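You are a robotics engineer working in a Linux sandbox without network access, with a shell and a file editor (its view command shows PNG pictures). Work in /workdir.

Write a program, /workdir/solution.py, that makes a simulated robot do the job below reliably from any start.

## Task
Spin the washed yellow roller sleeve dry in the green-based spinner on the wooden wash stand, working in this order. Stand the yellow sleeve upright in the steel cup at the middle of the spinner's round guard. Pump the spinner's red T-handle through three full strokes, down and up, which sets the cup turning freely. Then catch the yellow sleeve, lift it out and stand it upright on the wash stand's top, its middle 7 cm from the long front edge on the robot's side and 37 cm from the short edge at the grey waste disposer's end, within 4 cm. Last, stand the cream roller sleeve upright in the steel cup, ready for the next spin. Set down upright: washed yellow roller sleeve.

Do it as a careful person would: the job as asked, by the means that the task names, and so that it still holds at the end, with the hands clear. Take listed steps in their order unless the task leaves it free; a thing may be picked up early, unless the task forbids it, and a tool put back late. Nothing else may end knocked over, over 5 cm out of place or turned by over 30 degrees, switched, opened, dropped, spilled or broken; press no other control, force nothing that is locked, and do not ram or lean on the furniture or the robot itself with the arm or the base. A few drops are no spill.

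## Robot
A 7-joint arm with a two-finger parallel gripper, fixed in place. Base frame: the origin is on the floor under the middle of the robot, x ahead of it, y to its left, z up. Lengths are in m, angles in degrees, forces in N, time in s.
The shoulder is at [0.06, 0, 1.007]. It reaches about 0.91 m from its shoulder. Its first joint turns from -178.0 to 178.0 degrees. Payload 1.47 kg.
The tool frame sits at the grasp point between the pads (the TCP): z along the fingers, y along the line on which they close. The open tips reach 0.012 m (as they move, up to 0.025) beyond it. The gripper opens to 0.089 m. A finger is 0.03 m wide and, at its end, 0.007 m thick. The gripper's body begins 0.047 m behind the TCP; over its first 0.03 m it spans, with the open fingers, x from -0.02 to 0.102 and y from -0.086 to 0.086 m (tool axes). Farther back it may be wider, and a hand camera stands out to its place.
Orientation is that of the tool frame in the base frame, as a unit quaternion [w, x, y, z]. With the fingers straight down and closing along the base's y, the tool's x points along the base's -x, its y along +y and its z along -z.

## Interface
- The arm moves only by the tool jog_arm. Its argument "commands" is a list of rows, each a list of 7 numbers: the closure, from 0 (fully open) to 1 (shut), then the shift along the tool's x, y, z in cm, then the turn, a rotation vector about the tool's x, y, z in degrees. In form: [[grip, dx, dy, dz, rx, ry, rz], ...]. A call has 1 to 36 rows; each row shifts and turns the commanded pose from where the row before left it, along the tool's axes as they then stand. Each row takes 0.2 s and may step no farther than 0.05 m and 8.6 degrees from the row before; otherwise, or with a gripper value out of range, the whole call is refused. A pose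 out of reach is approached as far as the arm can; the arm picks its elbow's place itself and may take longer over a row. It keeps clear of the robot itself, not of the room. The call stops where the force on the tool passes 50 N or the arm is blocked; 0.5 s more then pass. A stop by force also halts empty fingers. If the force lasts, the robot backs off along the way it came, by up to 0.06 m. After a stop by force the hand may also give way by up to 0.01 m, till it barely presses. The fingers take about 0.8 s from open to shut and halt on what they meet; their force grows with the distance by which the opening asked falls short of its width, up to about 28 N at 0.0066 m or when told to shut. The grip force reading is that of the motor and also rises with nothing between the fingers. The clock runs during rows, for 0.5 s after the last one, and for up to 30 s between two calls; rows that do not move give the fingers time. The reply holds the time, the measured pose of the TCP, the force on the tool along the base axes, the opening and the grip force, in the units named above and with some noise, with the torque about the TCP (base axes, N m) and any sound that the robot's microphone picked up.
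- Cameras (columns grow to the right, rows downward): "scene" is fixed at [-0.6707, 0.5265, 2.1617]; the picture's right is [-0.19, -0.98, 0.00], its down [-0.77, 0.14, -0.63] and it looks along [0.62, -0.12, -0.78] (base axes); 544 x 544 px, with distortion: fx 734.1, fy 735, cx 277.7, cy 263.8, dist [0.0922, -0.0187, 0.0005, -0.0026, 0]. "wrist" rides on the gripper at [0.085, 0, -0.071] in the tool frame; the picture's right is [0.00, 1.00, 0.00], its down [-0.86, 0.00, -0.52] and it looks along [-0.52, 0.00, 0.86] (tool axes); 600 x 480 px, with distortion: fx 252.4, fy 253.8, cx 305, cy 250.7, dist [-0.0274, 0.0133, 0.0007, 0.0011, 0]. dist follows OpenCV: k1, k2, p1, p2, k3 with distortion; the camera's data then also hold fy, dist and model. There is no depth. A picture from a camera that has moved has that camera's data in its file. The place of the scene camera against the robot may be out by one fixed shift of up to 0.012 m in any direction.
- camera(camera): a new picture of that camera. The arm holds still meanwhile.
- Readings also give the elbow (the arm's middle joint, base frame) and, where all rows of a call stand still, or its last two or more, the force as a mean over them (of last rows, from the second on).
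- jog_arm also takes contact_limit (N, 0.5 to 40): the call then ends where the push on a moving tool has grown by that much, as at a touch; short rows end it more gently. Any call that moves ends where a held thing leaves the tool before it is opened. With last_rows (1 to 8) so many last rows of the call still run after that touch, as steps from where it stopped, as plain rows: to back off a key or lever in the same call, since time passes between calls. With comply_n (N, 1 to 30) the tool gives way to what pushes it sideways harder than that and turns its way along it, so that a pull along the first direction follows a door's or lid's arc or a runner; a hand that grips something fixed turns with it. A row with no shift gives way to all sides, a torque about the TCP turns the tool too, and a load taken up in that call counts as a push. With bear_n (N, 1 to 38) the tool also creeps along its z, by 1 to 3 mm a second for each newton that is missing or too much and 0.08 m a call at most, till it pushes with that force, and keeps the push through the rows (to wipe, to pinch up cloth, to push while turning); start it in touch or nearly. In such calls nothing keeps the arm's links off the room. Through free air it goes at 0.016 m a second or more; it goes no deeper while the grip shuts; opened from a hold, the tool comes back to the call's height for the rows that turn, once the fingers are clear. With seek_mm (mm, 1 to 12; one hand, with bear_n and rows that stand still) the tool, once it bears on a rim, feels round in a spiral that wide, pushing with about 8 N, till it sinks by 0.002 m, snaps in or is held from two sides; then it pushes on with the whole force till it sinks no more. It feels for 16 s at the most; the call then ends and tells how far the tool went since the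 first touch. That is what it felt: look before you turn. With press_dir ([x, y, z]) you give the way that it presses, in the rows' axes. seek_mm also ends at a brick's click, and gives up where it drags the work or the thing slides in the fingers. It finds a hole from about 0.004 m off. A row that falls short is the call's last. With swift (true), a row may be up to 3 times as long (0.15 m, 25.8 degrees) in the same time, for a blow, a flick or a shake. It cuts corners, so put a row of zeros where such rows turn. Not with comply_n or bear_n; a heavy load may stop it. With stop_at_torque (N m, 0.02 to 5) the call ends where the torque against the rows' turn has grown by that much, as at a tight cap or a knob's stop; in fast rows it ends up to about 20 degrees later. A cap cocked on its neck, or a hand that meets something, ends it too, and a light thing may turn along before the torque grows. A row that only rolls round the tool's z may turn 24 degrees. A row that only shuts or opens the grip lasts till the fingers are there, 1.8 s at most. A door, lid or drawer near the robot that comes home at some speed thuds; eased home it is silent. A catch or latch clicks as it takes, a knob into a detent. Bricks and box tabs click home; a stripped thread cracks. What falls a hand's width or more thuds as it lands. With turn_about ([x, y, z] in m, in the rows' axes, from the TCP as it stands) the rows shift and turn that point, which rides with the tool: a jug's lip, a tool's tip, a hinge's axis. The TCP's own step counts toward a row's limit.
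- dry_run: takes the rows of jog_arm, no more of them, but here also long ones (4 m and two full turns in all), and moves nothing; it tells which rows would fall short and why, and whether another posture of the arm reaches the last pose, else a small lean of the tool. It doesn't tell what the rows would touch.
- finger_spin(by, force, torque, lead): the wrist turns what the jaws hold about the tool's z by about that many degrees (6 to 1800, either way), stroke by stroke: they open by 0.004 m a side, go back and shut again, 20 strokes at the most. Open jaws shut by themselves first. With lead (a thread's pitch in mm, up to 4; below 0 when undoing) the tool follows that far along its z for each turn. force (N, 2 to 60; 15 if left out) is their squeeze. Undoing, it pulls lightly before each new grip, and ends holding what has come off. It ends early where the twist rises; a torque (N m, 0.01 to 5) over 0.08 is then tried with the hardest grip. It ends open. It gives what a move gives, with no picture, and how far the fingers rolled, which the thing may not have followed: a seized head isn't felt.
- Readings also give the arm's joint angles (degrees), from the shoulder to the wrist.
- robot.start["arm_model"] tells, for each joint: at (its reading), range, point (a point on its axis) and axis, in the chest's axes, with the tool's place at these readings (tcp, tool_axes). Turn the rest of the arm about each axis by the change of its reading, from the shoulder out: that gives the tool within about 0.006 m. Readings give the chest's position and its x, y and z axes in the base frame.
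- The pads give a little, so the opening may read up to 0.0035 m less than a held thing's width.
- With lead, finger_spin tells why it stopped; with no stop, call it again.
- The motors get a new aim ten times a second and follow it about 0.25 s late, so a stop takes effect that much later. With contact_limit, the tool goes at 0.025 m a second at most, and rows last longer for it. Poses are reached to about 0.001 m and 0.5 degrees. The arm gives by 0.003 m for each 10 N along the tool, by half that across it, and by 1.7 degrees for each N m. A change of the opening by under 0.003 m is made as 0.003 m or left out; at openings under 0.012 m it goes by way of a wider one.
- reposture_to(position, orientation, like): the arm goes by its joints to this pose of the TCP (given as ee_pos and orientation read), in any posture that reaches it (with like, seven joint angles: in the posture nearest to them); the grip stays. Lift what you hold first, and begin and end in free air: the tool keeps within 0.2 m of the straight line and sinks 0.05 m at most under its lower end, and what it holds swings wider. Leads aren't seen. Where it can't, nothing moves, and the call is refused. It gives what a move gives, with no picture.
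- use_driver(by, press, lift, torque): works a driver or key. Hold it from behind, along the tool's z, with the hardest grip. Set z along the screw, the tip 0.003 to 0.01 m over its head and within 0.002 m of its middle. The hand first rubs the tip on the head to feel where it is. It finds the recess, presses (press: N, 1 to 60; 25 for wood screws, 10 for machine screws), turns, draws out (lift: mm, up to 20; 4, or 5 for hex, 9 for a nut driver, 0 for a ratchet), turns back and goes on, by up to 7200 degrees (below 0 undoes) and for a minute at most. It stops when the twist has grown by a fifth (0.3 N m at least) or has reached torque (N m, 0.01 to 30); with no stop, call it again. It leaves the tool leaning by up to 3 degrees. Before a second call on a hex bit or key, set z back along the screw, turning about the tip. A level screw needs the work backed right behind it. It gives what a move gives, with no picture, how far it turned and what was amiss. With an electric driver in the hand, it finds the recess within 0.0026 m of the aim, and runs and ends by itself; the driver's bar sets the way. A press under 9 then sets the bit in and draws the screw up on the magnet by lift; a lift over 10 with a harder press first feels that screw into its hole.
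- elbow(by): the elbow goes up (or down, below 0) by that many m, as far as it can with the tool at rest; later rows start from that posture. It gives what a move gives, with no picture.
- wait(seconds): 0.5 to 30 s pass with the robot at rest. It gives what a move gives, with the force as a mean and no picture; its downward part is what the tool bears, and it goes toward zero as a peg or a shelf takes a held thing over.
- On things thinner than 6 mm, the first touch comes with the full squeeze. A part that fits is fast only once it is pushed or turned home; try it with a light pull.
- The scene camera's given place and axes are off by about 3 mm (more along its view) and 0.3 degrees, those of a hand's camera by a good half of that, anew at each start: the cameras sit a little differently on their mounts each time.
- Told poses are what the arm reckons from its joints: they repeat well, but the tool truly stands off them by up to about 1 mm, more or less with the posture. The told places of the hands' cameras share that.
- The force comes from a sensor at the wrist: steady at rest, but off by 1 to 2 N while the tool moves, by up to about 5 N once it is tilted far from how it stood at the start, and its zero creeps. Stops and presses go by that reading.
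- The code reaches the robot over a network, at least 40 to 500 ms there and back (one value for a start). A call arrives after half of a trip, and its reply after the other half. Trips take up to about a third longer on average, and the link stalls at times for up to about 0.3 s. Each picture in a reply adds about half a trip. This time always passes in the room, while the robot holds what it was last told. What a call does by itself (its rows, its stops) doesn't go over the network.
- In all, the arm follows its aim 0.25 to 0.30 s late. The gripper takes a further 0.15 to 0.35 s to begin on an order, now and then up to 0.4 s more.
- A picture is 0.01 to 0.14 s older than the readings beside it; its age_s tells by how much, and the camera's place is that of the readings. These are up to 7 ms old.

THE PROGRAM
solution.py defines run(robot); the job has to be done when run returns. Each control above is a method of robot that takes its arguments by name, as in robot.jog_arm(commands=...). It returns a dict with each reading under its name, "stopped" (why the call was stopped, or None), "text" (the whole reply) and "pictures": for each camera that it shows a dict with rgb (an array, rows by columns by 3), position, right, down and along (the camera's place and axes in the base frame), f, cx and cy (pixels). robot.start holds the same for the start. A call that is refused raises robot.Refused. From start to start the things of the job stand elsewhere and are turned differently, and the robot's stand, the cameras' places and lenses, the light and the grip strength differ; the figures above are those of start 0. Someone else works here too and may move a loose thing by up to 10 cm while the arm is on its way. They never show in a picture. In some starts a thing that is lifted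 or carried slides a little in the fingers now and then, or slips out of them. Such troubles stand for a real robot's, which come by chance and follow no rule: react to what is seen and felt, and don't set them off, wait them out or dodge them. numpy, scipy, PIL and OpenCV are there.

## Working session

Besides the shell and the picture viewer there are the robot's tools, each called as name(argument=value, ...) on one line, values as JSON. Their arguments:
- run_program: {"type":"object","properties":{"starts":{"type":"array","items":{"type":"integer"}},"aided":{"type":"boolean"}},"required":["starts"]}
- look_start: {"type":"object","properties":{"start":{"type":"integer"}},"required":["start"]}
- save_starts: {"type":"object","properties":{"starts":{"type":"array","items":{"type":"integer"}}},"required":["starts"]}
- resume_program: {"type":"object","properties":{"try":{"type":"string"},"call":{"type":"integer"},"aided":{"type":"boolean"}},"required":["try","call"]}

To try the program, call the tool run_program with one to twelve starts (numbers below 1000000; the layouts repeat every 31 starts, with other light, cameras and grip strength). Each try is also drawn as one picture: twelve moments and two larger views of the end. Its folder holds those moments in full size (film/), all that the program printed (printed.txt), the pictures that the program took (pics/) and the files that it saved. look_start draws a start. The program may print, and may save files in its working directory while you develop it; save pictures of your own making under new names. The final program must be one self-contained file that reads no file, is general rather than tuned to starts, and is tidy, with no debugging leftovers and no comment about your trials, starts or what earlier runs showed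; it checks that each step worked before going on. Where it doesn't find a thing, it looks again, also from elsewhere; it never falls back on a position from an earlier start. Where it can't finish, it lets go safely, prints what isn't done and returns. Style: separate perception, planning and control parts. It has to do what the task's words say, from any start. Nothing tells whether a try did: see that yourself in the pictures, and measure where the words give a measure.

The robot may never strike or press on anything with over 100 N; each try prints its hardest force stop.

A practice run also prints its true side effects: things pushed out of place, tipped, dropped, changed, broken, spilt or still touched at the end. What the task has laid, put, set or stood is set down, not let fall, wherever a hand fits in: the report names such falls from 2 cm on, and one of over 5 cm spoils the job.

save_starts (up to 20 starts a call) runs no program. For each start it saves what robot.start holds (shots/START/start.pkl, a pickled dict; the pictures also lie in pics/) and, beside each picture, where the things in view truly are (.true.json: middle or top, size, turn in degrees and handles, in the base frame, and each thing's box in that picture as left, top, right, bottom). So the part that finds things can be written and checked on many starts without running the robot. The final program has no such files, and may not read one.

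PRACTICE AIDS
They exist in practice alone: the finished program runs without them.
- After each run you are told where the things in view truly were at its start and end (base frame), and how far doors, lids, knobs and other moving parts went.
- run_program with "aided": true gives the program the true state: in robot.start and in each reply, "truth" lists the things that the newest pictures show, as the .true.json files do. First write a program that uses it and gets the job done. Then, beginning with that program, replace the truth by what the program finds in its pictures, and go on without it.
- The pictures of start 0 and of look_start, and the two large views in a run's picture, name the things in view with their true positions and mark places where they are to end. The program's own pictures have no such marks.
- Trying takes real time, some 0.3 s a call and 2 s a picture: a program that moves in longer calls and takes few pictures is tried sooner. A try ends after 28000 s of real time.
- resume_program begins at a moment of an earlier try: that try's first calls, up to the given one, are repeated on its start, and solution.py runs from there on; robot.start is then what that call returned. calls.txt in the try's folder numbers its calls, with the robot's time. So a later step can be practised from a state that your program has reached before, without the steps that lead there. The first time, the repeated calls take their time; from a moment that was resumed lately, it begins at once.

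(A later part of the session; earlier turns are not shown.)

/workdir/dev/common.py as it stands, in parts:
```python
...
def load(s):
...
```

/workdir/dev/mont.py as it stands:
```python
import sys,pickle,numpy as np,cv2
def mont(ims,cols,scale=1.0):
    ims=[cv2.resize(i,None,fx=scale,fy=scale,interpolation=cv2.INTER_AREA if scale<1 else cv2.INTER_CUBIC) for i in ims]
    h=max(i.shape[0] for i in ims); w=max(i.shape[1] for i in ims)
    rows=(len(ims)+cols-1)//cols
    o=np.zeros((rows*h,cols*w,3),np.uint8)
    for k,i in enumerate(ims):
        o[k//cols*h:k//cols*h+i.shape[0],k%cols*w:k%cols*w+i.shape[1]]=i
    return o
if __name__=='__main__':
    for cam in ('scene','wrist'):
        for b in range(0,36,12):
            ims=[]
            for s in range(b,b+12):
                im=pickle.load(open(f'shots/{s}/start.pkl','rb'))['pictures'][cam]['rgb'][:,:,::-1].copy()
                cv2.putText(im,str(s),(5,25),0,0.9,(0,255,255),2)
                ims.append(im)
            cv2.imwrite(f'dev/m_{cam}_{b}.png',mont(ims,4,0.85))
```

run_program(starts=[1,3,4,6,7,8], aided=true)

```text
start 1: the program ran to its end; ended at 158 s after 87 calls; force stops 2, the hardest at 66 N; side effects: none; picture: runs/014_start1/film.png
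truly, at the start (base frame, m): washed roller sleeve middle [0.376, 0.351, 1.014], turned 2.0 degrees; roller spinner cup top [0.318, 0.615, 0.952], turned -45.0 degrees; roller spinner plunger middle [0.424, 0.509, 1.122], slid to -0.0 (shut 0.0, open 0.08); wash stand top top [0.509, 0.453, 0.9], turned -45.0 degrees; roller sleeve middle [0.283, 0.429, 1.014], turned -60.0 degrees; water heater switch middle [0.404, 0.475, 1.415], turned to -7.0 degrees (shut -7.0, open 7.0); water heater thermostat middle [0.279, 0.59, 1.405], turned to 0.0 degrees (shut 0.0, open 160.0); waste disposer reset button middle [0.612, 0.265, 1.162], slid to -0.0 (shut 0.0, open 0.003)
truly, at the end (base frame, m): washed roller sleeve middle [0.439, 0.339, 1.014], turned 69.0 degrees; roller spinner plunger middle [0.424, 0.509, 1.122], slid to -0.0 (shut 0.0, open 0.08); wash stand top top [0.509, 0.453, 0.9], turned -45.0 degrees; roller sleeve middle [0.316, 0.615, 1.066], turned -90.0 degrees; water heater thermostat middle [0.279, 0.59, 1.405], turned to 0.0 degrees (shut 0.0, open 160.0); roller spinner spindle middle [0.318, 0.615, 0.97], turned to 7995.6 degrees (shut 0.0, open 360.0); water heater inlet valve middle [0.432, 0.724, 1.23], turned to 90.0 degrees (shut 90.0, open 0.0); water heater switch middle [0.404, 0.475, 1.415], turned to -7.0 degrees (shut -7.0, open 7.0)
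truly, parts that move: roller spinner plunger slides from 0 (shut) to 80 (open) mm: -0 at the start, -0 to 69.8 on the way, -0 at the end; water heater switch turns from -7 (shut) to 7 (open) degrees: -7 at the start, -7 to -7 on the way, -7 at the end; water heater thermostat turns from 0 (shut) to 160 (open) degrees: 0 at the start, 0 to 0 on the way, 0 at the end; waste disposer reset button slides from 0 (shut) to 3 (open) mm: -0 at the start, -0 to -0 on the way, -0 at the end; water heater inlet valve turns from 90 (shut) to 0 (open) degrees: 90 at the start, 90 to 90 on the way, 90 at the end; roller spinner spindle turns from 0 (shut) to 360 (open) degrees: 0 at the start, -2.6 to 7995.6 on the way, 7995.6 at the end; waste disposer shaft turns from 0 (shut) to 360 (open) degrees: 0 at the start, 0 to 0 on the way, 0 at the end; waste disposer switch turns from -7 (shut) to 7 (open) degrees: -7 at the start, -7 to -7 on the way, -7 at the end
   0.94   -0.0139] 122.8 inhand [-0.6  2.5  0.7] tilt 0 F [ 0.     -0.4243  0.8   ] T [-0.0071  0.0212  0.02  ]
   look seated yellow [('yellow', [0.03, -0.129, 1.014], 0), ('cream', [-0.143, -0.177, 1.014], 0)] inhand [-0.6  2.5  0.7] tilt 0
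  gap 0.0887
  back     t 127.4 err [ 0.2 -0.6 -0.1] 0.3 dq 2 g 1.00 gap 0.0887 ff 0.1 F [-0.5, -0.5, -1.0]   
   look after yellow [('yellow', [0.031, -0.13, 1.014], 0), ('cream', [-0.143, -0.177, 1.014], 0)] 
 plan (1, np.float64(0.991594608505608), np.float64(7.270434816672025)) [0, 0]
  to       t 130.7 err [ 0.1  0.1 -0.4] 0.5 dq 0 g 1.00 gap 0.0887 ff 0.0 F [1.1, -1.2, -0.4]   
   look before cream [('yellow', [0.031, -0.13, 1.014], 0), ('cream', [-0.143, -0.177, 1.014], 0)] 
  at       t 133.2 err [-0.  0.  1.] 0.3 dq 2 g 1.00 gap 0.0887 ff 0.1 F [1.3, -1.1, -0.4]   
   look at cream [('yellow', [0.031, -0.13, 1.014], 0), ('cream', [-0.143, -0.177, 1.014], 0)] 
  gap 0.0428 3.9 135.9
   look gripped cream [('yellow', [0.031, -0.13, 1.014], 0), ('cream', [-0.144, -0.177, 1.014], 0)] inhand [-1.3 -0.2 -1.8] tilt 0
  carry    t 138.7 err [-0.5  0.5 -0.4] 0.2 dq 3 g 1.00 gap 0.0428 ff 3.7 F [1.0, -1.2, -0.8] inhand [-1.4  0.4 -1.6] tilt 1  
   look carry cream [('yellow', [0.031, -0.13, 1.014], 0), ('cream', [-0.145, -0.176, 1.176], 1)] inhand [-1.4  0.4 -1.6] tilt 1
  carry    t 141.6 err [ 0.2  1.  -0.8] 0.3 dq 2 g 1.00 gap 0.0428 ff 3.6 F [0.1, -1.2, -1.1] inhand [ 0.1  0.6 -2.2] tilt 1  
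  carry    t 144.1 err [ 0.  -0.2  0.5] 0.4 dq 2 g 1.00 gap 0.0428 ff 3.8 F [-0.5, -1.1, -1.4] inhand [-0.6  0.6 -1.5] tilt 1  
  carry    t 145.7 err [-0.4  0.5 -0.2] 0.2 dq 0 g 1.00 gap 0.0428 ff 3.4 F [-0.4, -1.0, -1.2] inhand [-0.3  0.4 -1.8] tilt 1  
   look carry cream [('yellow', [0.031, -0.13, 1.014], 0), ('cream', [-0.251, -0.019, 1.15], 1)] inhand [-0.3  0.4 -1.8] tilt 1
  align    t 147.0 err [ 0.2 -0.2 -0.1] 0.3 dq 0 g 1.00 gap 0.0428 ff 3.7 F [-0.2, -0.9, -1.3] inhand [-0.4  0.7 -1.7] tilt 1  
  lower stopped in row 20: the force on the tool changed by as much  [-0.1275 -1.3642  0.2949] 153.0 inhand [-0.2  0.1 -2.1] tilt 1 F [ 0.1414 -0.1414  0.2   ] T [ 0.0071 -0.0071 -0.01  ]
   look seated cream [('yellow', [0.031, -0.13, 1.014], 0), ('cream', [-0.25, -0.021, 1.066], 1)] inhand [-0.2  0.1 -2.1] tilt 1
  gap 0.0887
  back     t 157.7 err [-0.1  0.3  0. ] 0.3 dq 1 g 1.00 gap 0.0887 ff 0.0 F [0.1, -1.1, -0.6]   
   look after cream [('yellow', [0.031, -0.13, 1.014], 0), ('cream', [-0.251, -0.022, 1.066], 0)] 
DONE

start 3: the program ran to its end; ended at 138 s after 84 calls; force stops 1, the hardest at 63 N; side effects: none; picture: runs/014_start3/film.png
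truly, at the start (base frame, m): washed roller sleeve middle [0.258, 0.425, 1.014], turned 154.0 degrees; roller spinner cup top [0.177, 0.686, 0.952], turned -45.0 degrees; roller spinner plunger middle [0.283, 0.58, 1.122], slid to -0.0 (shut 0.0, open 0.08); wash stand top top [0.368, 0.523, 0.9], turned -45.0 degrees; roller sleeve middle [0.074, 0.59, 1.014], turned -133.0 degrees; waste disposer reset button middle [0.47, 0.336, 1.162], slid to -0.0 (shut 0.0, open 0.003); waste disposer switch middle [0.492, 0.203, 0.94], turned to -7.0 degrees (shut -7.0, open 7.0); hex crank wrench middle [0.333, 0.296, 0.907], turned -45.0 degrees; waste disposer shaft middle [0.523, 0.339, 0.986], turned to 0.0 degrees (shut 0.0, open 360.0)
truly, at the end (base frame, m): washed roller sleeve middle [0.297, 0.41, 1.014], turned -87.0 degrees; roller spinner plunger middle [0.283, 0.58, 1.122], slid to -0.0 (shut 0.0, open 0.08); roller sleeve middle [0.177, 0.686, 1.066], turned -167.0 degrees; water heater thermostat middle [0.138, 0.661, 1.405], turned to 0.0 degrees (shut 0.0, open 160.0); water heater inlet valve middle [0.291, 0.795, 1.23], turned to 90.0 degrees (shut 90.0, open 0.0); water heater switch middle [0.263, 0.546, 1.415], turned to -7.0 degrees (shut -7.0, open 7.0); roller spinner spindle middle [0.177, 0.686, 0.97], turned to 9452.9 degrees (shut 0.0, open 360.0)
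truly, parts that move: roller spinner plunger slides from 0 (shut) to 80 (open) mm: -0 at the start, -0 to 75.5 on the way, -0 at the end; waste disposer reset button slides from 0 (shut) to 3 (open) mm: -0 at the start, -0 to -0 on the way, -0 at the end; waste disposer switch turns from -7 (shut) to 7 (open) degrees: -7 at the start, -7 to -7 on the way, -7 at the end; waste disposer shaft turns from 0 (shut) to 360 (open) degrees: 0 at the start, 0 to 0 on the way, 0 at the end; water heater switch turns from -7 (shut) to 7 (open) degrees: -7 at the start, -7 to -7 on the way, -7 at the end; water heater thermostat turns from 0 (shut) to 160 (open) degrees: 0 at the start, 0 to 0 on the way, 0 at the end; water heater inlet valve turns from 90 (shut) to 0 (open) degrees: 90 at the start, 90 to 90 on the way, 90 at the end; roller spinner spindle turns from 0 (shut) to 360 (open) degrees: 0 at the start, 0 to 9454.9 on the way, 9452.9 at the end
ook after yellow [('yellow', [0.03, -0.13, 1.014], 0), ('cream', [-0.255, -0.161, 1.014], 0)] 
 plan (2, np.float64(0.8647245597839356), np.float64(11.964055976761886)) [0, 2]
  to       t 104.3 err [-0.4 -0.1  0.4] 0.1 dq 2 g 1.00 gap 0.0888 ff 0.0 F [0.3, -0.1, 0.5]   
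   look before cream [('yellow', [0.03, -0.13, 1.014], 0), ('cream', [-0.255, -0.161, 1.014], 0)] 
  at       t 106.7 err [-0.3 -0.5 -0.5] 0.1 dq 2 g 1.00 gap 0.0888 ff 0.0 F [-0.3, 0.0, 0.2]   
   look at cream [('yellow', [0.03, -0.13, 1.014], 0), ('cream', [-0.255, -0.161, 1.014], 0)] 
  gap 0.0436 4.9 109.6
   look gripped cream [('yellow', [0.03, -0.13, 1.014], 0), ('cream', [-0.256, -0.16, 1.014], 0)] inhand [-0.4  1.7 -0.6] tilt 0
  carry    t 112.5 err [ 0.1 -0.3 -0.8] 0.2 dq 2 g 0.95 gap 0.0436 ff 3.7 F [-0.4, -0.2, -0.1] inhand [-0.6  2.4 -0.2] tilt 0  
   look carry cream [('yellow', [0.03, -0.13, 1.014], 0), ('cream', [-0.256, -0.158, 1.176], 0)] inhand [-0.6  2.4 -1.2] tilt 0
  carry    t 114.7 err [ 0.1 -0.1  0.7] 0.5 dq 1 g 1.00 gap 0.0432 ff 3.9 F [0.1, -0.1, -0.1] inhand [-0.   2.2 -0.7] tilt 1  
  carry    t 117.8 err [-0.3  0.4  0. ] 0.3 dq 1 g 1.00 gap 0.0436 ff 4.2 F [-0.2, 0.1, -0.2] inhand [ 0.4  1.7 -0. ] tilt 0  
  carry    t 120.3 err [0.5 0.5 0.2] 0.7 dq 3 g 1.00 gap 0.0436 ff 3.8 F [-0.2, 0.0, 0.0] inhand [ 0.4  2.3 -0.2] tilt 1  
  carry    t 122.4 err [-0.5  0.1 -0.7] 0.2 dq 2 g 1.00 gap 0.0436 ff 4.0 F [0.0, 0.2, 0.2] inhand [-0.3  1.8 -0.3] tilt 0  
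  carry    t 124.7 err [0.1 0.3 0.1] 0.5 dq 3 g 1.00 gap 0.0436 ff 4.4 F [0.0, 0.1, -0.3] inhand [ 0.1  1.7 -0.1] tilt 0  
  carry    t 126.5 err [ 0.6 -0.4 -0.4] 0.2 dq 1 g 1.00 gap 0.0436 ff 4.1 F [0.1, 0.4, -0.3] inhand [ 0.3  2.1 -0.6] tilt 0  
   look carry cream [('yellow', [0.03, -0.13, 1.014], 0), ('cream', [-0.249, -0.018, 1.151], 0)] inhand [ 0.3  2.1 -0.6] tilt 0
  align    t 127.8 err [-0.6  0.1  0.5] 0.2 dq 0 g 1.00 gap 0.0436 ff 4.3 F [0.2, 0.1, -0.3] inhand [ 0.3  2.4 -0.1] tilt 0  
  lower stopped in row 20: the force on the tool changed by as much  [-0.1307  1.6078  0.214 ] 133.7 inhand [-0.   2.3 -0.8] tilt 0 F [-0.3536 -0.0707  0.8   ] T [ 0.0141  0.0141 -0.03  ]
   look seated cream [('yellow', [0.03, -0.13, 1.014], 0), ('cream', [-0.25, -0.018, 1.066], 1)] inhand [-0.   2.3 -0.8] tilt 1
  gap 0.0888
  back     t 138.2 err [-0.4 -0.5  0.2] 0.2 dq 2 g 1.00 gap 0.0888 ff 0.1 F [0.0, 0.3, 0.3]   
   look after cream [('yellow', [0.03, -0.13, 1.014], 0), ('cream', [-0.25, -0.02, 1.066], 0)] 
DONE

start 4: the program ran to its end; ended at 138 s after 83 calls; force stops 0; side effects: none; picture: runs/014_start4/film.png
truly, at the start (base frame, m): washed roller sleeve middle [0.552, -0.218, 1.014], turned 0.0 degrees; roller spinner plunger middle [0.71, -0.09, 1.122], slid to -0.0 (shut 0.0, open 0.08); wash stand top top [0.73, -0.19, 0.9], turned -90.0 degrees; roller sleeve middle [0.569, -0.019, 1.014], turned -65.0 degrees; water heater switch middle [0.671, -0.1, 1.415], turned to -7.0 degrees (shut -7.0, open 7.0); water heater thermostat middle [0.665, 0.07, 1.405], turned to 0.0 degrees (shut 0.0, open 160.0)
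truly, at the end (base frame, m): washed roller sleeve middle [0.599, -0.221, 1.014], turned -128.0 degrees; roller spinner plunger middle [0.71, -0.09, 1.122], slid to -0.0 (shut 0.0, open 0.08); wash stand top top [0.73, -0.19, 0.9], turned -90.0 degrees; roller sleeve middle [0.709, 0.06, 1.066], turned -60.0 degrees; water heater thermostat middle [0.665, 0.07, 1.405], turned to 0.0 degrees (shut 0.0, open 160.0); water heater inlet valve middle [0.868, 0.056, 1.23], turned to 90.0 degrees (shut 90.0, open 0.0); water heater switch middle [0.671, -0.1, 1.415], turned to -7.0 degrees (shut -7.0, open 7.0); roller spinner spindle middle [0.71, 0.06, 0.97], turned to 7807.2 degrees (shut 0.0, open 360.0)
truly, parts that move: roller spinner plunger slides from 0 (shut) to 80 (open) mm: -0 at the start, -0 to 72.7 on the way, -0 at the end; water heater switch turns from -7 (shut) to 7 (open) degrees: -7 at the start, -7 to -7 on the way, -7 at the end; water heater thermostat turns from 0 (shut) to 160 (open) degrees: 0 at the start, 0 to 0 on the way, 0 at the end; waste disposer reset button slides from 0 (shut) to 3 (open) mm: -0 at the start, -0 to -0 on the way, -0 at the end; roller spinner spindle turns from 0 (shut) to 360 (open) degrees: 0 at the start, 0 to 7807.2 on the way, 7807.2 at the end; water heater inlet valve turns from 90 (shut) to 0 (open) degrees: 90 at the start, 90 to 90 on the way, 90 at the end; waste disposer shaft turns from 0 (shut) to 360 (open) degrees: 0 at the start, 0 to 0 on the way, 0 at the end; waste disposer switch turns from -7 (shut) to 7 (open) degrees: -7 at the start, -7 to -7 on the way, -7 at the end
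  0.01]
   look seated yellow [('yellow', [0.03, -0.13, 1.014], 0), ('cream', [-0.171, -0.161, 1.014], 0)] inhand [ 0.4  1.7 -0.8] tilt 0
  gap 0.0887
  back     t 107.5 err [ 0.3 -0.5 -0.1] 0.3 dq 1 g 1.00 gap 0.0887 ff 0.1 F [0.3, 0.2, 0.1]   
   look after yellow [('yellow', [0.031, -0.131, 1.014], 0), ('cream', [-0.171, -0.161, 1.014], 0)] 
 plan (1, np.float64(0.9993012969767234), np.float64(6.817993693246477)) [0, 0]
  to       t 110.9 err [-0.3 -0.6  0.7] 0.1 dq 0 g 1.00 gap 0.0887 ff 0.1 F [0.6, 0.1, -0.3]   
   look before cream [('yellow', [0.031, -0.131, 1.014], 0), ('cream', [-0.171, -0.161, 1.014], 0)] 
  at       t 113.3 err [-0.5  0.4  0.4] 0.1 dq 1 g 1.00 gap 0.0887 ff 0.0 F [0.3, 0.2, -0.2]   
   look at cream [('yellow', [0.031, -0.131, 1.014], 0), ('cream', [-0.171, -0.161, 1.014], 0)] 
  gap 0.0425 2.6 115.7
   look gripped cream [('yellow', [0.031, -0.131, 1.014], 0), ('cream', [-0.171, -0.16, 1.014], 0)] inhand [ 0.3  0.7 -1.1] tilt 0
  carry    t 118.4 err [-0.3  0.6 -0.1] 0.1 dq 1 g 1.00 gap 0.0425 ff 2.0 F [0.4, 0.1, -1.0] inhand [ 0.4  0.3 -0.9] tilt 0  
   look carry cream [('yellow', [0.031, -0.131, 1.014], 0), ('cream', [-0.171, -0.16, 1.177], 0)] inhand [ 0.4  0.3 -0.9] tilt 0
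  carry    t 120.7 err [ 0.6 -0.  -0.1] 0.4 dq 1 g 1.00 gap 0.0425 ff 1.7 F [0.6, 0.3, -0.7] inhand [ 0.1  0.7 -0.9] tilt 0  
  carry    t 122.7 err [ 0.6  0.3 -0.1] 0.2 dq 1 g 1.00 gap 0.0425 ff 2.0 F [0.4, 0.3, -0.6] inhand [ 0.   0.4 -0.9] tilt 0  
  carry    t 124.9 err [-0.7 -0.3 -0.4] 0.3 dq 1 g 1.00 gap 0.0425 ff 1.6 F [0.3, 0.3, -0.8] inhand [ 0.4  1.2 -0.6] tilt 0  
  carry    t 126.4 err [ 0.5 -0.3  0.1] 0.4 dq 2 g 1.00 gap 0.0425 ff 1.9 F [0.6, 0.1, -0.8] inhand [ 0.2  1.  -1.1] tilt 0  
   look carry cream [('yellow', [0.031, -0.131, 1.014], 0), ('cream', [-0.249, -0.019, 1.151], 0)] inhand [ 0.2  1.  -1.1] tilt 0
  align    t 127.5 err [0.5 0.1 0.3] 0.5 dq 2 g 1.00 gap 0.0425 ff 1.7 F [0.4, 0.2, -0.8] inhand [-0.   1.4 -1.4] tilt 1  
  lower stopped in row 20: the force on the tool changed by as much  [ 0.705   1.8499 -0.3276] 133.3 inhand [ 0.6  0.7 -0.8] tilt 1 F [ 0.1 -0.   0.7] T [-0.   -0.02 -0.01]
   look seated cream [('yellow', [0.031, -0.131, 1.014], 0), ('cream', [-0.249, -0.019, 1.066], 1)] inhand [ 0.6  0.7 -0.8] tilt 1
  gap 0.0887
  back     t 137.8 err [-0.3 -0.1 -0. ] 0.0 dq 4 g 0.28 gap 0.0887 ff 0.0 F [0.5, 0.0, -0.3]   
   look after cream [('yellow', [0.031, -0.131, 1.014], 0), ('cream', [-0.25, -0.021, 1.066], 0)] 
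DONE

start 6: the program ran to its end; ended at 80 s after 52 calls; force stops 1, the hardest at 62 N; side effects: none; picture: runs/014_start6/film.png
truly, at the start (base frame, m): washed roller sleeve middle [0.355, 0.291, 1.014], turned 74.0 degrees; roller spinner cup top [0.318, 0.544, 0.952], turned -45.0 degrees; roller spinner plunger middle [0.424, 0.438, 1.122], slid to -0.0 (shut 0.0, open 0.08); wash stand top top [0.509, 0.382, 0.9], turned -45.0 degrees; roller sleeve middle [0.248, 0.388, 1.014], turned -41.0 degrees; water heater switch middle [0.404, 0.404, 1.415], turned to -7.0 degrees (shut -7.0, open 7.0); water heater thermostat middle [0.279, 0.52, 1.405], turned to 0.0 degrees (shut 0.0, open 160.0)
truly, at the end (base frame, m): washed roller sleeve middle [0.318, 0.545, 1.066], turned -83.0 degrees; roller spinner cup top [0.318, 0.544, 0.952], turned 136.0 degrees; roller spinner plunger middle [0.424, 0.438, 1.122], slid to -0.0 (shut 0.0, open 0.08); wash stand top top [0.509, 0.382, 0.9], turned -45.0 degrees; roller sleeve middle [0.248, 0.388, 1.014], turned -41.0 degrees; water heater switch middle [0.404, 0.404, 1.415], turned to -7.0 degrees (shut -7.0, open 7.0); water heater inlet valve middle [0.432, 0.653, 1.23], turned to 90.0 degrees (shut 90.0, open 0.0); water heater thermostat middle [0.279, 0.52, 1.405], turned to 0.0 degrees (shut 0.0, open 160.0); roller spinner spindle middle [0.318, 0.544, 0.97], turned to 8460.8 degrees (shut 0.0, open 360.0); waste disposer reset button middle [0.612, 0.194, 1.162], slid to -0.0 (shut 0.0, open 0.003); waste disposer shaft middle [0.665, 0.198, 0.986], turned to 0.0 degrees (shut 0.0, open 360.0); hex crank wrench middle [0.475, 0.155, 0.907], turned -45.0 degrees
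truly, parts that move: roller spinner plunger slides from 0 (shut) to 80 (open) mm: -0 at the start, -0 to 74.8 on the way, -0 at the end; water heater switch turns from -7 (shut) to 7 (open) degrees: -7 at the start, -7 to -7 on the way, -7 at the end; water heater thermostat turns from 0 (shut) to 160 (open) degrees: 0 at the start, 0 to 0 on the way, 0 at the end; water heater inlet valve turns from 90 (shut) to 0 (open) degrees: 90 at the start, 90 to 90 on the way, 90 at the end; roller spinner spindle turns from 0 (shut) to 360 (open) degrees: 0 at the start, 0 to 8460.8 on the way, 8460.8 at the end; waste disposer reset button slides from 0 (shut) to 3 (open) mm: -0 at the start, -0 to -0 on the way, -0 at the end; waste disposer shaft turns from 0 (shut) to 360 (open) degrees: 0 at the start, 0 to 0 on the way, 0 at the end; waste disposer switch turns from -7 (shut) to 7 (open) degrees: -7 at the start, -7 to -7 on the way, -7 at the end
4 -0.2 -6. ] tilt 1  
  carry    t 37.7 err [-0.   0.2 -0.3] 0.2 dq 0 g 1.00 gap 0.0429 ff 2.7 F [-0.6, 0.4, -1.3] inhand [-0.2 -0.2 -5.7] tilt 1  
   look carry yellow [('yellow', [-0.25, -0.02, 1.146], 1), ('cream', [-0.189, -0.18, 1.014], 0)] inhand [-0.2 -0.2 -5.7] tilt 1
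  align    t 39.5 err [-0.4  0.1 -0.1] 0.5 dq 1 g 1.00 gap 0.0429 ff 2.9 F [-0.8, 0.1, -1.6] inhand [ 0.7 -0.3 -5.6] tilt 0  
  lower stopped in row 20: the force on the tool changed by as much  [ 0.612   0.6527 -0.5129] 45.6 inhand [ 0.4 -0.2 -5.2] tilt 0 F [-0.1414 -0.      0.3   ] T [-0.0495  0.0071 -0.01  ]
   look seated yellow [('yellow', [-0.249, -0.02, 1.066], 0), ('cream', [-0.189, -0.18, 1.014], 0)] inhand [ 0.4 -0.2 -5.2] tilt 0
  gap 0.089
  back     t 50.4 err [ 0.1  0.  -0.1] 0.5 dq 1 g 1.00 gap 0.0890 ff 0.0 F [-0.9, -0.1, -1.0]   
   look after yellow [('yellow', [-0.249, -0.02, 1.066], 0), ('cream', [-0.189, -0.18, 1.014], 0)] 
 plan (1, np.float64(0.9952266738386466), np.float64(5.4055167473865575)) [1]
  to       t 53.4 err [0.2 0.1 0.2] 0.3 dq 0 g 1.00 gap 0.0890 ff 0.1 F [-0.7, 0.1, 0.0]   
  to       t 55.7 err [ 0.9 -0.1  0.8] 0.2 dq 0 g 1.00 gap 0.0890 ff 0.0 F [-0.4, 0.7, -0.5]   
   look before handle [('yellow', [-0.249, -0.02, 1.066], 0), ('cream', [-0.189, -0.18, 1.014], 0)] 
  at       t 58.1 err [ 0.  -0.3 -0.5] 0.4 dq 1 g 1.00 gap 0.0890 ff 0.0 F [-0.4, -0.1, -0.8]   
  gap 0.0256 27.7 [-1.6, 1.1, -0.3] [ 0.0495  0.6364 -0.7698]
   down cmd -80.0 None [ -0.5365  -0.4903 -68.2188] [-4.0, -4.2, 13.0] 62.5 0.0673 0.0256
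   more cmd -92.2 None [ -0.4658  -0.2782 -75.8188] [-3.7, -3.5, 18.8] 63.9 0.0748 0.0256
   more cmd -97.2 None [ -0.3951  -0.2075 -75.9188] [-4.7, -5.8, 23.0] 65.2 0.0747 0.0256
   look pushed [('yellow', [-0.249, -0.02, 1.066], 0), ('cream', [-0.189, -0.18, 1.014], 0)] 
   up cmd 0.0 None [-0.6779 -0.3489 -0.6188] [-7.7, -7.7, -0.7] 67.4 -0.0 0.0256
   down cmd -97.2 None [ -0.5365  -0.2075 -75.9188] [-10.0, -14.9, 26.5] 69.3 0.0746 0.0256
   up cmd 0.0 None [-0.6779 -0.0661 -0.7188] [-10.9, -13.1, 0.3] 71.2 -0.0 0.0256
   down cmd -97.2 stopped in row 6: the force on the tool passed its limit at 62 N (the readings are from after the stop); the commanded pose is now the measured one [ -0.6072   0.1461 -66.3188] [-6.2, -6.3, 12.2] 73.0 0.0644 0.0256
   up cmd 0.0 None [-0.8194  0.2168 -0.3188] [-4.3, -2.5, -21.0] 74.9 -0.0 0.0256
  back     t 79.8 err [-0.3  1.1 20. ] 2.1 dq 1 g 1.00 gap 0.0883 ff 0.0 F [-0.6, -0.1, -0.5]   
NOT DONE off

start 7: the program ran to its end; ended at 176 s after 87 calls; force stops 0; side effects: none; picture: runs/014_start7/film.png
truly, at the start (base frame, m): washed roller sleeve middle [0.289, 0.399, 1.014], turned -105.0 degrees; roller spinner cup top [0.04, 0.51, 0.952], turned 0.0 degrees; roller spinner plunger middle [0.19, 0.51, 1.122], slid to -0.0 (shut 0.0, open 0.08); wash stand top top [0.29, 0.53, 0.9], turned 0.0 degrees; roller sleeve middle [0.131, 0.373, 1.014], turned 0.0 degrees
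truly, at the end (base frame, m): washed roller sleeve middle [0.32, 0.4, 1.014], turned 15.0 degrees; roller spinner cup top [0.04, 0.51, 0.952], turned 164.0 degrees; roller spinner plunger middle [0.19, 0.51, 1.122], slid to -0.0 (shut 0.0, open 0.08); wash stand top top [0.29, 0.53, 0.9], turned 0.0 degrees; roller sleeve middle [0.041, 0.51, 1.066], turned -3.0 degrees; roller spinner spindle middle [0.04, 0.51, 0.97], turned to 8084.1 degrees (shut 0.0, open 360.0); water heater thermostat middle [0.03, 0.465, 1.405], turned to 0.0 degrees (shut 0.0, open 160.0); water heater inlet valve middle [0.043, 0.668, 1.23], turned to 90.0 degrees (shut 90.0, open 0.0); water heater switch middle [0.2, 0.471, 1.415], turned to -7.0 degrees (shut -7.0, open 7.0); waste disposer reset button middle [0.495, 0.47, 1.162], slid to -0.0 (shut 0.0, open 0.003)
truly, parts that move: roller spinner plunger slides from 0 (shut) to 80 (open) mm: -0 at the start, -0 to 70.8 on the way, -0 at the end; water heater switch turns from -7 (shut) to 7 (open) degrees: -7 at the start, -7 to -7 on the way, -7 at the end; water heater thermostat turns from 0 (shut) to 160 (open) degrees: 0 at the start, 0 to 0 on the way, 0 at the end; roller spinner spindle turns from 0 (shut) to 360 (open) degrees: 0 at the start, 0 to 8085.1 on the way, 8084.1 at the end; water heater inlet valve turns from 90 (shut) to 0 (open) degrees: 90 at the start, 90 to 90 on the way, 90 at the end; waste disposer reset button slides from 0 (shut) to 3 (open) mm: -0 at the start, -0 to -0 on the way, -0 at the end; waste disposer shaft turns from 0 (shut) to 360 (open) degrees: 0 at the start, 0 to 0 on the way, 0 at the end; waste disposer switch turns from -7 (shut) to 7 (open) degrees: -7 at the start, -7 to -7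 on the way, -7 at the end
ilt 0 F [-0.1 -0.2  0.7] T [-0.03 -0.02 -0.02]
   look seated yellow [('yellow', [0.03, -0.129, 1.014], 0), ('cream', [-0.159, -0.157, 1.014], 0)] inhand [-0.1  1.9 -0.9] tilt 0
  gap 0.0889
  back     t 140.0 err [-0.5 -0.8 -0. ] 0.1 dq 1 g 1.00 gap 0.0889 ff 0.1 F [-0.3, 0.6, 0.6]   
   look after yellow [('yellow', [0.03, -0.13, 1.014], 0), ('cream', [-0.159, -0.157, 1.014], 0)] 
 plan (1, np.float64(0.9954882458497774), np.float64(6.708200012513344)) [0, 0]
  to       t 143.8 err [0.4 0.5 0.5] 0.4 dq 0 g 1.00 gap 0.0889 ff 0.0 F [0.3, 1.0, 0.5]   
   look before cream [('yellow', [0.03, -0.13, 1.014], 0), ('cream', [-0.159, -0.157, 1.014], 0)] 
  at       t 146.9 err [-0.7 -0.3 -0.6] 0.3 dq 1 g 1.00 gap 0.0889 ff 0.0 F [0.2, 0.5, 0.7]   
   look at cream [('yellow', [0.03, -0.13, 1.014], 0), ('cream', [-0.159, -0.157, 1.014], 0)] 
  gap 0.0437 3.7 149.7
   look gripped cream [('yellow', [0.03, -0.13, 1.014], 0), ('cream', [-0.159, -0.156, 1.014], 0)] inhand [ 0.3  1.5 -0.4] tilt 0
  carry    t 153.0 err [-0.6  0.4 -1. ] 0.2 dq 1 g 1.00 gap 0.0432 ff 3.2 F [0.1, 0.9, 0.2] inhand [0.6 1.8 0. ] tilt 0  
   look carry cream [('yellow', [0.03, -0.13, 1.014], 0), ('cream', [-0.159, -0.155, 1.177], 0)] inhand [0.6 1.8 0. ] tilt 0
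  carry    t 155.9 err [-0.1 -0.9  0.1] 0.2 dq 0 g 1.00 gap 0.0432 ff 3.1 F [0.3, 0.6, -0.1] inhand [ 0.3  2.  -0.1] tilt 0  
  carry    t 158.1 err [-0.  -0.1 -0.2] 0.2 dq 1 g 1.00 gap 0.0432 ff 3.5 F [0.0, 0.6, 0.2] inhand [0.1 2.1 0.2] tilt 0  
  carry    t 160.4 err [-0.   0.6 -0.6] 0.4 dq 1 g 1.00 gap 0.0432 ff 3.1 F [0.0, 0.5, 0.3] inhand [-0.2  0.9 -0.4] tilt 0  
  carry    t 162.2 err [-0.2 -0.5  0.5] 0.1 dq 0 g 1.00 gap 0.0432 ff 3.4 F [0.5, 0.9, 0.0] inhand [ 0.3  1.6 -0.5] tilt 0  
   look carry cream [('yellow', [0.03, -0.13, 1.014], 0), ('cream', [-0.25, -0.019, 1.152], 0)] inhand [ 0.3  1.6 -0.5] tilt 0
  align    t 163.8 err [0.3 0.2 0.1] 0.2 dq 0 g 1.00 gap 0.0432 ff 2.7 F [0.5, 0.7, -0.1] inhand [ 0.1  1.3 -0.6] tilt 0  
  lower stopped in row 20: the force on the tool changed by as much  [ 0.7557 -0.4309 -0.8961] 170.0 inhand [0.5 2.  0.4] tilt 0 F [-0.5 -0.5 -0.1] T [ 0.06 -0.04 -0.07]
   look seated cream [('yellow', [0.03, -0.13, 1.014], 0), ('cream', [-0.249, -0.02, 1.066], 0)] inhand [0.5 2.  0.4] tilt 0
  gap 0.0889
  back     t 175.2 err [-0.3 -0.3  0. ] 0.3 dq 1 g 1.00 gap 0.0889 ff 0.1 F [0.4, 0.9, 0.8]   
   look after cream [('yellow', [0.03, -0.13, 1.014], 0), ('cream', [-0.249, -0.02, 1.066], 0)] 
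DONE

start 8: the program ran to its end; ended at 187 s after 123 calls; force stops 1, the hardest at 71 N; side effects: none; picture: runs/014_start8/film.png
truly, at the start (base frame, m): washed roller sleeve middle [0.376, -0.255, 1.014], turned 106.0 degrees; roller spinner plunger middle [0.509, -0.283, 1.122], slid to -0.0 (shut 0.0, open 0.08); wash stand top top [0.453, -0.368, 0.9], turned -135.0 degrees; roller sleeve middle [0.501, -0.088, 1.014], turned -92.0 degrees; water heater switch middle [0.475, -0.263, 1.415], turned to -7.0 degrees (shut -7.0, open 7.0); waste disposer reset button middle [0.265, -0.47, 1.162], slid to -0.0 (shut 0.0, open 0.003); water heater thermostat middle [0.59, -0.138, 1.405], turned to 0.0 degrees (shut 0.0, open 160.0)
truly, at the end (base frame, m): washed roller sleeve middle [0.34, -0.295, 1.014], turned 8.0 degrees; roller spinner plunger middle [0.509, -0.283, 1.122], slid to -0.0 (shut 0.0, open 0.08); roller sleeve middle [0.615, -0.176, 1.066], turned -104.0 degrees; water heater thermostat middle [0.59, -0.138, 1.405], turned to 0.0 degrees (shut 0.0, open 160.0); roller spinner spindle middle [0.615, -0.177, 0.97], turned to 7915.8 degrees (shut 0.0, open 360.0); water heater inlet valve middle [0.724, -0.291, 1.23], turned to 90.0 degrees (shut 90.0, open 0.0); water heater switch middle [0.475, -0.263, 1.415], turned to -7.0 degrees (shut -7.0, open 7.0)
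truly, parts that move: roller spinner plunger slides from 0 (shut) to 80 (open) mm: -0 at the start, -0 to 70.8 on the way, -0 at the end; water heater switch turns from -7 (shut) to 7 (open) degrees: -7 at the start, -7 to -7 on the way, -7 at the end; waste disposer reset button slides from 0 (shut) to 3 (open) mm: -0 at the start, -0 to -0 on the way, -0 at the end; water heater thermostat turns from 0 (shut) to 160 (open) degrees: 0 at the start, 0 to 0 on the way, 0 at the end; water heater inlet valve turns from 90 (shut) to 0 (open) degrees: 90 at the start, 90 to 90 on the way, 90 at the end; roller spinner spindle turns from 0 (shut) to 360 (open) degrees: 0 at the start, -8.6 to 7921.9 on the way, 7915.8 at the end; waste disposer shaft turns from 0 (shut) to 360 (open) degrees: 0 at the start, 0 to 0 on the way, 0 at the end; waste disposer switch turns from -7 (shut) to 7 (open) degrees: -7 at the start, -7 to -7 on the way, -7 at the end
] tilt 1
  carry    t 165.0 err [ 0.2 -0.3 -0. ] 0.4 dq 1 g 1.00 gap 0.0433 ff 3.0 F [0.3, 0.1, -0.4] inhand [ 0.3  0.2 -2. ] tilt 0 !!STOP stopped in row 5: the held thing left the tool; the commanded pose is now the measured one 
clock: 165.0
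ee_pos: [0.5386, -0.0714, 1.349]
orientation: [0.499, 0.317, 0.781, -0.202]
force: [0.3, 0.1, -0.4]
wrist_torque: [0.01, 0.04, -0.03]
finger_gap: 0.0433
finger_force: 3.0
joint angles: [40.9, -24.7, -20.2, 103.3, -68.2, 72.2, -110.3]
elbow: [0.0129, -0.0639, 1.2941]
joints allow a turn about the tool's z of: [290.0, -60.0]
chest position: [0.0001, 0.0001, 1.0069]
chest axes: [[1.0, 0.0, 0.0], [0.0, 1.0, 0.0], [0.0, 0.0, 1.0]]
stops so far: 2, the hardest at 71 N
stopped in row 5: the held thing left the tool; the commanded pose is now the measured one
   look left [('yellow', [0.028, -0.132, 1.014], 0), ('cream', [-0.27, -0.143, 1.266], 0)] inhand [ 0.3  0.2 -2. ] tilt 0
   look left2 [('yellow', [0.028, -0.132, 1.014], 0), ('cream', [-0.27, -0.143, 1.266], 0)] inhand [ 0.4  0.1 -2. ] tilt 0
   look left2 [('yellow', [0.028, -0.132, 1.014], 0), ('cream', [-0.27, -0.143, 1.266], 0)] inhand [ 0.4  0.1 -2. ] tilt 0
   after stop gap 0.0433 2.8 [0.3, 0.3, 0.1]
  carry    t 168.6 err [ 0.1 -0.3 -0. ] 0.3 dq 0 g 1.00 gap 0.0433 ff 2.8 F [0.6, 0.4, 0.2] inhand [ 0.3  0.1 -2. ] tilt 0  
  carry    t 170.7 err [-0.3  0.1  0.2] 0.2 dq 1 g 1.00 gap 0.0433 ff 2.9 F [0.5, 0.2, 0.4] inhand [-0.   0.4 -2.2] tilt 0  
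  carry    t 173.0 err [-0.2  0.3 -1.2] 0.4 dq 1 g 1.00 gap 0.0433 ff 2.5 F [0.3, 0.3, 0.0] inhand [ 0.  -0.4 -1.8] tilt 1  
  carry    t 174.7 err [ 0.1 -0.2  0.6] 0.2 dq 0 g 1.00 gap 0.0433 ff 2.7 F [0.5, 0.1, 0.3] inhand [ 0.  -0.3 -1.6] tilt 0  
   look carry cream [('yellow', [0.028, -0.132, 1.014], 0), ('cream', [-0.249, -0.02, 1.15], 0)] inhand [ 0.7  0.4 -2.6] tilt 0
  align    t 176.0 err [ 0.5 -0.2 -0.2] 0.2 dq 0 g 1.00 gap 0.0433 ff 2.9 F [0.2, 0.2, 0.2] inhand [ 0.4  0.1 -2.4] tilt 0  
  lower stopped in row 20: the force on the tool changed by as much  [-0.5054  0.1061 -1.002 ] 182.1 inhand [-0.1 -0.2 -0.6] tilt 0 F [-0.3536 -0.0707  0.    ] T [ 0.0141 -0.0283 -0.05  ]
   look seated cream [('yellow', [0.028, -0.132, 1.014], 0), ('cream', [-0.251, -0.021, 1.067], 0)] inhand [-0.1 -0.2 -0.6] tilt 0
  gap 0.0888
  back     t 186.7 err [ 0.6 -0.8 -0.3] 0.5 dq 1 g 1.00 gap 0.0888 ff 0.0 F [0.6, 0.3, 0.1]   
   look after cream [('yellow', [0.028, -0.132, 1.014], 0), ('cream', [-0.25, -0.021, 1.066], 0)] 
DONE
```

```bash
cd /workdir/runs && for s in 1 3 4 6 7 8; do echo "== $s"; grep -E "cmd|gap 0.02[0-9]* [0-9]|!!" 014_start$s/printed.txt | cut -c1-230; done
```

```text
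== 1
  gap 0.0255 27.8 [1.0, -3.6, -0.6] [-0.3065  0.6755 -0.6707]
   down cmd -80.0 None [  0.7218  -0.0661 -63.424 ] [-5.2, -10.3, 21.8] 70.0 0.063 0.0258
   more cmd -96.6 None [  0.4389  -0.349  -70.124 ] [-10.7, -15.0, 37.0] 71.2 0.0695 0.0258
   more cmd -106.5 stopped in row 2: the force on the tool passed its limit at 57 N (the readings are from after the stop); the commanded pose is now the measured one [  0.4389  -0.349  -58.424 ] [-8.4, -12.4, 19.1] 72.2 0.0574 0.
   up cmd 0.0 stopped in row 7: the arm was blocked (hand on something outside); the commanded pose is now the measured one [ 0.7925 -0.1368  0.776 ] [3.0, 0.2, -3.6] 75.0 -0.0 0.0255
   down cmd -106.5 None [  0.7218  -0.349  -69.924 ] [-11.9, -12.6, 43.2] 77.1 0.0698 0.0255
   up cmd 0.0 None [ 0.5803 -0.2075  0.576 ] [-5.0, -9.9, -3.6] 79.2 -0.0 0.0255
   down cmd -106.5 stopped in row 6: the force on the tool passed its limit at 66 N (the readings are from after the stop); the commanded pose is now the measured one [  0.5803  -0.2075 -47.724 ] [-1.0, -2.6, 17.4] 81.9 0.0473 0.0
   up cmd 0.0 stopped in row 7: the arm was blocked (hand on something outside); the commanded pose is now the measured one [ 0.7218 -0.2075  1.476 ] [3.5, 0.6, -3.7] 84.5 -0.0 0.0255
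== 3
  gap 0.0256 28.4 [-1.2, 2.9, 0.3] [ 0.0699  0.6187 -0.7825]
   down cmd -80.0 None [ -0.6971  -0.4264 -56.395 ] [-2.3, -4.7, 24.4] 48.7 0.0557 0.0256
   more cmd -103.3 None [ -0.6971  -0.4264 -74.095 ] [-3.6, -8.8, 29.2] 50.0 0.0734 0.0256
   more cmd -108.9 None [ -0.7678  -0.6385 -76.595 ] [-2.1, -5.9, 32.4] 51.2 0.0755 0.0256
   more cmd -113.9 None [ -0.6971  -0.5678 -76.795 ] [-2.4, -8.1, 38.0] 52.5 0.0754 0.0256
   up cmd 0.0 None [-0.6263 -0.2142 -0.695 ] [-7.1, -11.9, 0.0] 54.8 -0.0 0.0256
   down cmd -113.9 stopped in row 7: the force on the tool passed its limit at 63 N (the readings are from after the stop); the commanded pose is now the measured one [ -0.4142   1.1293 -50.495 ] [-0.3, -1.3, 20.4] 57.6 0.0456 0.0
   up cmd 0.0 stopped in row 7: the arm was blocked (hand on something outside); the commanded pose is now the measured one [-0.7678  0.9171 -2.295 ] [-0.3, 4.1, -0.1] 60.2 -0.0 0.0256
   down cmd -113.9 stopped in row 7: the arm was blocked (hand on something outside); the commanded pose is now the measured one [ -0.5556   1.1293 -55.595 ] [-2.6, -8.7, 20.3] 62.8 0.0513 0.0256
   up cmd 0.0 stopped in row 7: the arm was blocked (hand on something outside); the commanded pose is now the measured one [-0.9799  1.2707 -2.395 ] [-1.8, -1.3, -0.2] 65.3 -0.0 0.0256
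== 4
  gap 0.0252 27.9 [0.1, -2.0, -0.1] [-0.1535  0.6248 -0.7656]
   down cmd -80.0 None [  0.4793  -0.1574 -64.0934] [-8.2, -3.3, 18.6] 59.1 0.063 0.0252
   more cmd -96.0 None [  0.4793  -0.3574 -74.0934] [-6.6, -4.0, 25.2] 60.3 0.0727 0.0252
   more cmd -102.0 None [  0.3793  -0.3574 -74.1934] [-8.7, -4.5, 32.5] 61.5 0.0727 0.0252
   up cmd 0.0 None [ 0.3793 -0.0574 -0.5934] [-14.6, -2.5, -0.4] 63.6 -0.0 0.0252
   down cmd -102.0 None [  0.0793   0.0426 -73.9934] [-22.0, -5.1, 34.2] 65.6 0.0725 0.0252
   up cmd 0.0 None [ 0.1793  0.3426 -0.8934] [-25.4, -2.6, -0.6] 67.6 -0.0 0.0252
   down cmd -102.0 None [ -0.1207   3.3426 -74.7934] [-23.5, -3.9, 34.1] 69.6 0.0703 0.0252
   up cmd 0.0 None [-0.2207  4.0426 -3.8934] [-27.9, -0.9, -0.2] 71.6 -0.0 0.0252
== 6
  carry    t 19.9 err [ -0.4   0.5 -42.8] 0.2 dq 8 g 1.00 gap 0.0435 ff 4.0 F [-1.0, 0.6, -2.3] inhand [-0.5  0.5 -3.2] tilt 0 !!STOP stopped in row 11: the held thing left the tool; the commanded pose is now the measured one 
  carry    t 32.2 err [-0.1  1.3 -0.3] 0.4 dq 1 g 1.00 gap 0.0432 ff 3.1 F [-1.0, 0.3, -1.5] inhand [ 0.7  0.  -5.7] tilt 0 !!STOP stopped in row 8: the held thing left the tool; the commanded pose is now the measured one 
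  gap 0.0256 27.7 [-1.6, 1.1, -0.3] [ 0.0495  0.6364 -0.7698]
   down cmd -80.0 None [ -0.5365  -0.4903 -68.2188] [-4.0, -4.2, 13.0] 62.5 0.0673 0.0256
   more cmd -92.2 None [ -0.4658  -0.2782 -75.8188] [-3.7, -3.5, 18.8] 63.9 0.0748 0.0256
   more cmd -97.2 None [ -0.3951  -0.2075 -75.9188] [-4.7, -5.8, 23.0] 65.2 0.0747 0.0256
   up cmd 0.0 None [-0.6779 -0.3489 -0.6188] [-7.7, -7.7, -0.7] 67.4 -0.0 0.0256
   down cmd -97.2 None [ -0.5365  -0.2075 -75.9188] [-10.0, -14.9, 26.5] 69.3 0.0746 0.0256
   up cmd 0.0 None [-0.6779 -0.0661 -0.7188] [-10.9, -13.1, 0.3] 71.2 -0.0 0.0256
   down cmd -97.2 stopped in row 6: the force on the tool passed its limit at 62 N (the readings are from after the stop); the commanded pose is now the measured one [ -0.6072   0.1461 -66.3188] [-6.2, -6.3, 12.2] 73.0 0.0644 0.02
   up cmd 0.0 None [-0.8194  0.2168 -0.3188] [-4.3, -2.5, -21.0] 74.9 -0.0 0.0256
== 7
  gap 0.0255 28.2 [0.8, 0.6, 0.7] [-0.2754  0.7519 -0.599 ]
   down cmd -80.0 None [ -0.1525  -0.2014 -67.2938] [-2.6, -4.4, 16.6] 79.0 0.0663 0.0255
   more cmd -92.9 None [ -0.4525  -0.1014 -71.8938] [-2.6, -3.8, 26.4] 80.4 0.0708 0.0255
   up cmd 0.0 None [-0.0525 -0.2014 -0.5938] [-0.8, -6.9, 0.4] 82.9 -0.0 0.0255
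   down cmd -92.9 None [ -0.4525  -0.1014 -71.7938] [-5.4, -13.9, 28.9] 85.0 0.0706 0.0255
   up cmd 0.0 None [-0.0525  0.0986 -0.2938] [-1.3, -15.6, 0.6] 87.0 -0.0 0.0255
   down cmd -92.9 None [ -0.3525   0.6986 -71.6938] [-7.0, -22.4, 29.6] 89.0 0.0705 0.0255
   up cmd 0.0 None [-0.3525  0.7986 -0.8938] [-3.7, -22.1, 0.6] 91.1 -0.0 0.0255
== 8
  carry    t 29.9 err [ 29.3 -16.9  -0.6] 0.3 dq 7 g 1.00 gap 0.0429 ff 2.6 F [0.4, 0.1, -0.6] inhand [ 1.2  3.  -6.4] tilt 1 !!STOP stopped in row 7: the held thing left the tool; the commanded pose is now the measured one 
  !!RIM [-0.0003  0.0002] F [-0.     -0.2828  2.7   ] T [0.0141 0.0283 0.04  ]
  !!RIM [ 0.0018 -0.0005] F [-0.2828 -0.4243  3.3   ] T [ 0.0283 -0.      0.01  ]
  !!RIM [-0.0003  0.0016] F [-0.7071  0.      1.9   ] T [-0.0071 -0.0354 -0.07  ]
  !!RIM [-0.001   0.0009] F [ 0.0707 -0.3536  3.3   ] T [0.0071 0.0071 0.04  ]
  !!RIM [-0.0031  0.0002] F [-0.     -0.5657  2.8   ] T [ 0.099  -0.0141  0.05  ]
  gap 0.0255 28.6 [2.2, 1.4, 0.0] [ 0.0495  0.6364 -0.7698]
   down cmd -80.0 None [ -0.0415   0.0046 -60.5188] [-10.0, 6.2, 25.4] 95.8 0.0597 0.0255
   more cmd -99.1 None [  0.1706   0.9239 -76.5188] [-7.5, 3.2, 30.0] 97.1 0.0708 0.0255
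   more cmd -104.1 None [  0.1706   0.9239 -76.7188] [-8.4, 3.1, 36.8] 98.4 0.0708 0.0255
   up cmd 0.0 None [ 0.0292  0.9239 -5.5188] [-4.8, 3.3, 0.1] 100.8 -0.0 0.0255
   down cmd -104.1 None [  0.5948   4.4594 -76.7188] [-16.1, 4.4, 38.4] 102.8 0.0583 0.0255
   up cmd 0.0 None [  0.9484   3.6816 -18.0188] [-11.4, 4.5, -21.3] 105.0 -0.0 0.0252
   down cmd -104.1 stopped in row 6: the force on the tool passed its limit at 71 N (the readings are from after the stop); the commanded pose is now the measured one [  0.807    4.6715 -64.0188] [-8.2, 4.9, 21.4] 106.8 0.0454 0.0
   up cmd 0.0 stopped in row 7: the arm was blocked (hand on something outside); the commanded pose is now the measured one [  1.0898   2.8331 -15.9188] [3.2, -0.3, -6.0] 109.4 -0.0 0.0252
  carry    t 165.0 err [ 0.2 -0.3 -0. ] 0.4 dq 1 g 1.00 gap 0.0433 ff 3.0 F [0.3, 0.1, -0.4] inhand [ 0.3  0.2 -2. ] tilt 0 !!STOP stopped in row 5: the held thing left the tool; the commanded pose is now the measured one 
```

```bash
cd /workdir/dev && cat > recs.py <<'EOF'
import pickle,sys,cv2,numpy as np
from mont import mont
def rec(run):
    d=pickle.load(open(f'/workdir/runs/{run}/rec.pkl','rb'))
    for r in d['rec']: r['pic']['rgb']=cv2.imdecode(r['pic']['rgb'],1)
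    return d
if __name__=='__main__':
    tag=sys.argv[1];sc=float(sys.argv[2]);cols=int(sys.argv[3]);ims=[]
    for run in sys.argv[4:]:
        for r in rec(run)['rec']:
            if any(r['tag'].startswith(t) for t in tag.split(',')):
                im=cv2.resize(r['pic']['rgb'][:,:,::-1],(int(600*sc),int(480*sc)),interpolation=cv2.INTER_AREA);cv2.putText(im,run+' '+r['tag'],(4,14),0,.45,(255,0,255),1);ims.append(im)
    cv2.imwrite('o.png',mont(ims,cols))
EOF
python recs.py "before handle,pushed" 0.8 4 014_start1 014_start3 014_start4 014_start6 014_start7 014_start8
```

```text
(no output)
```

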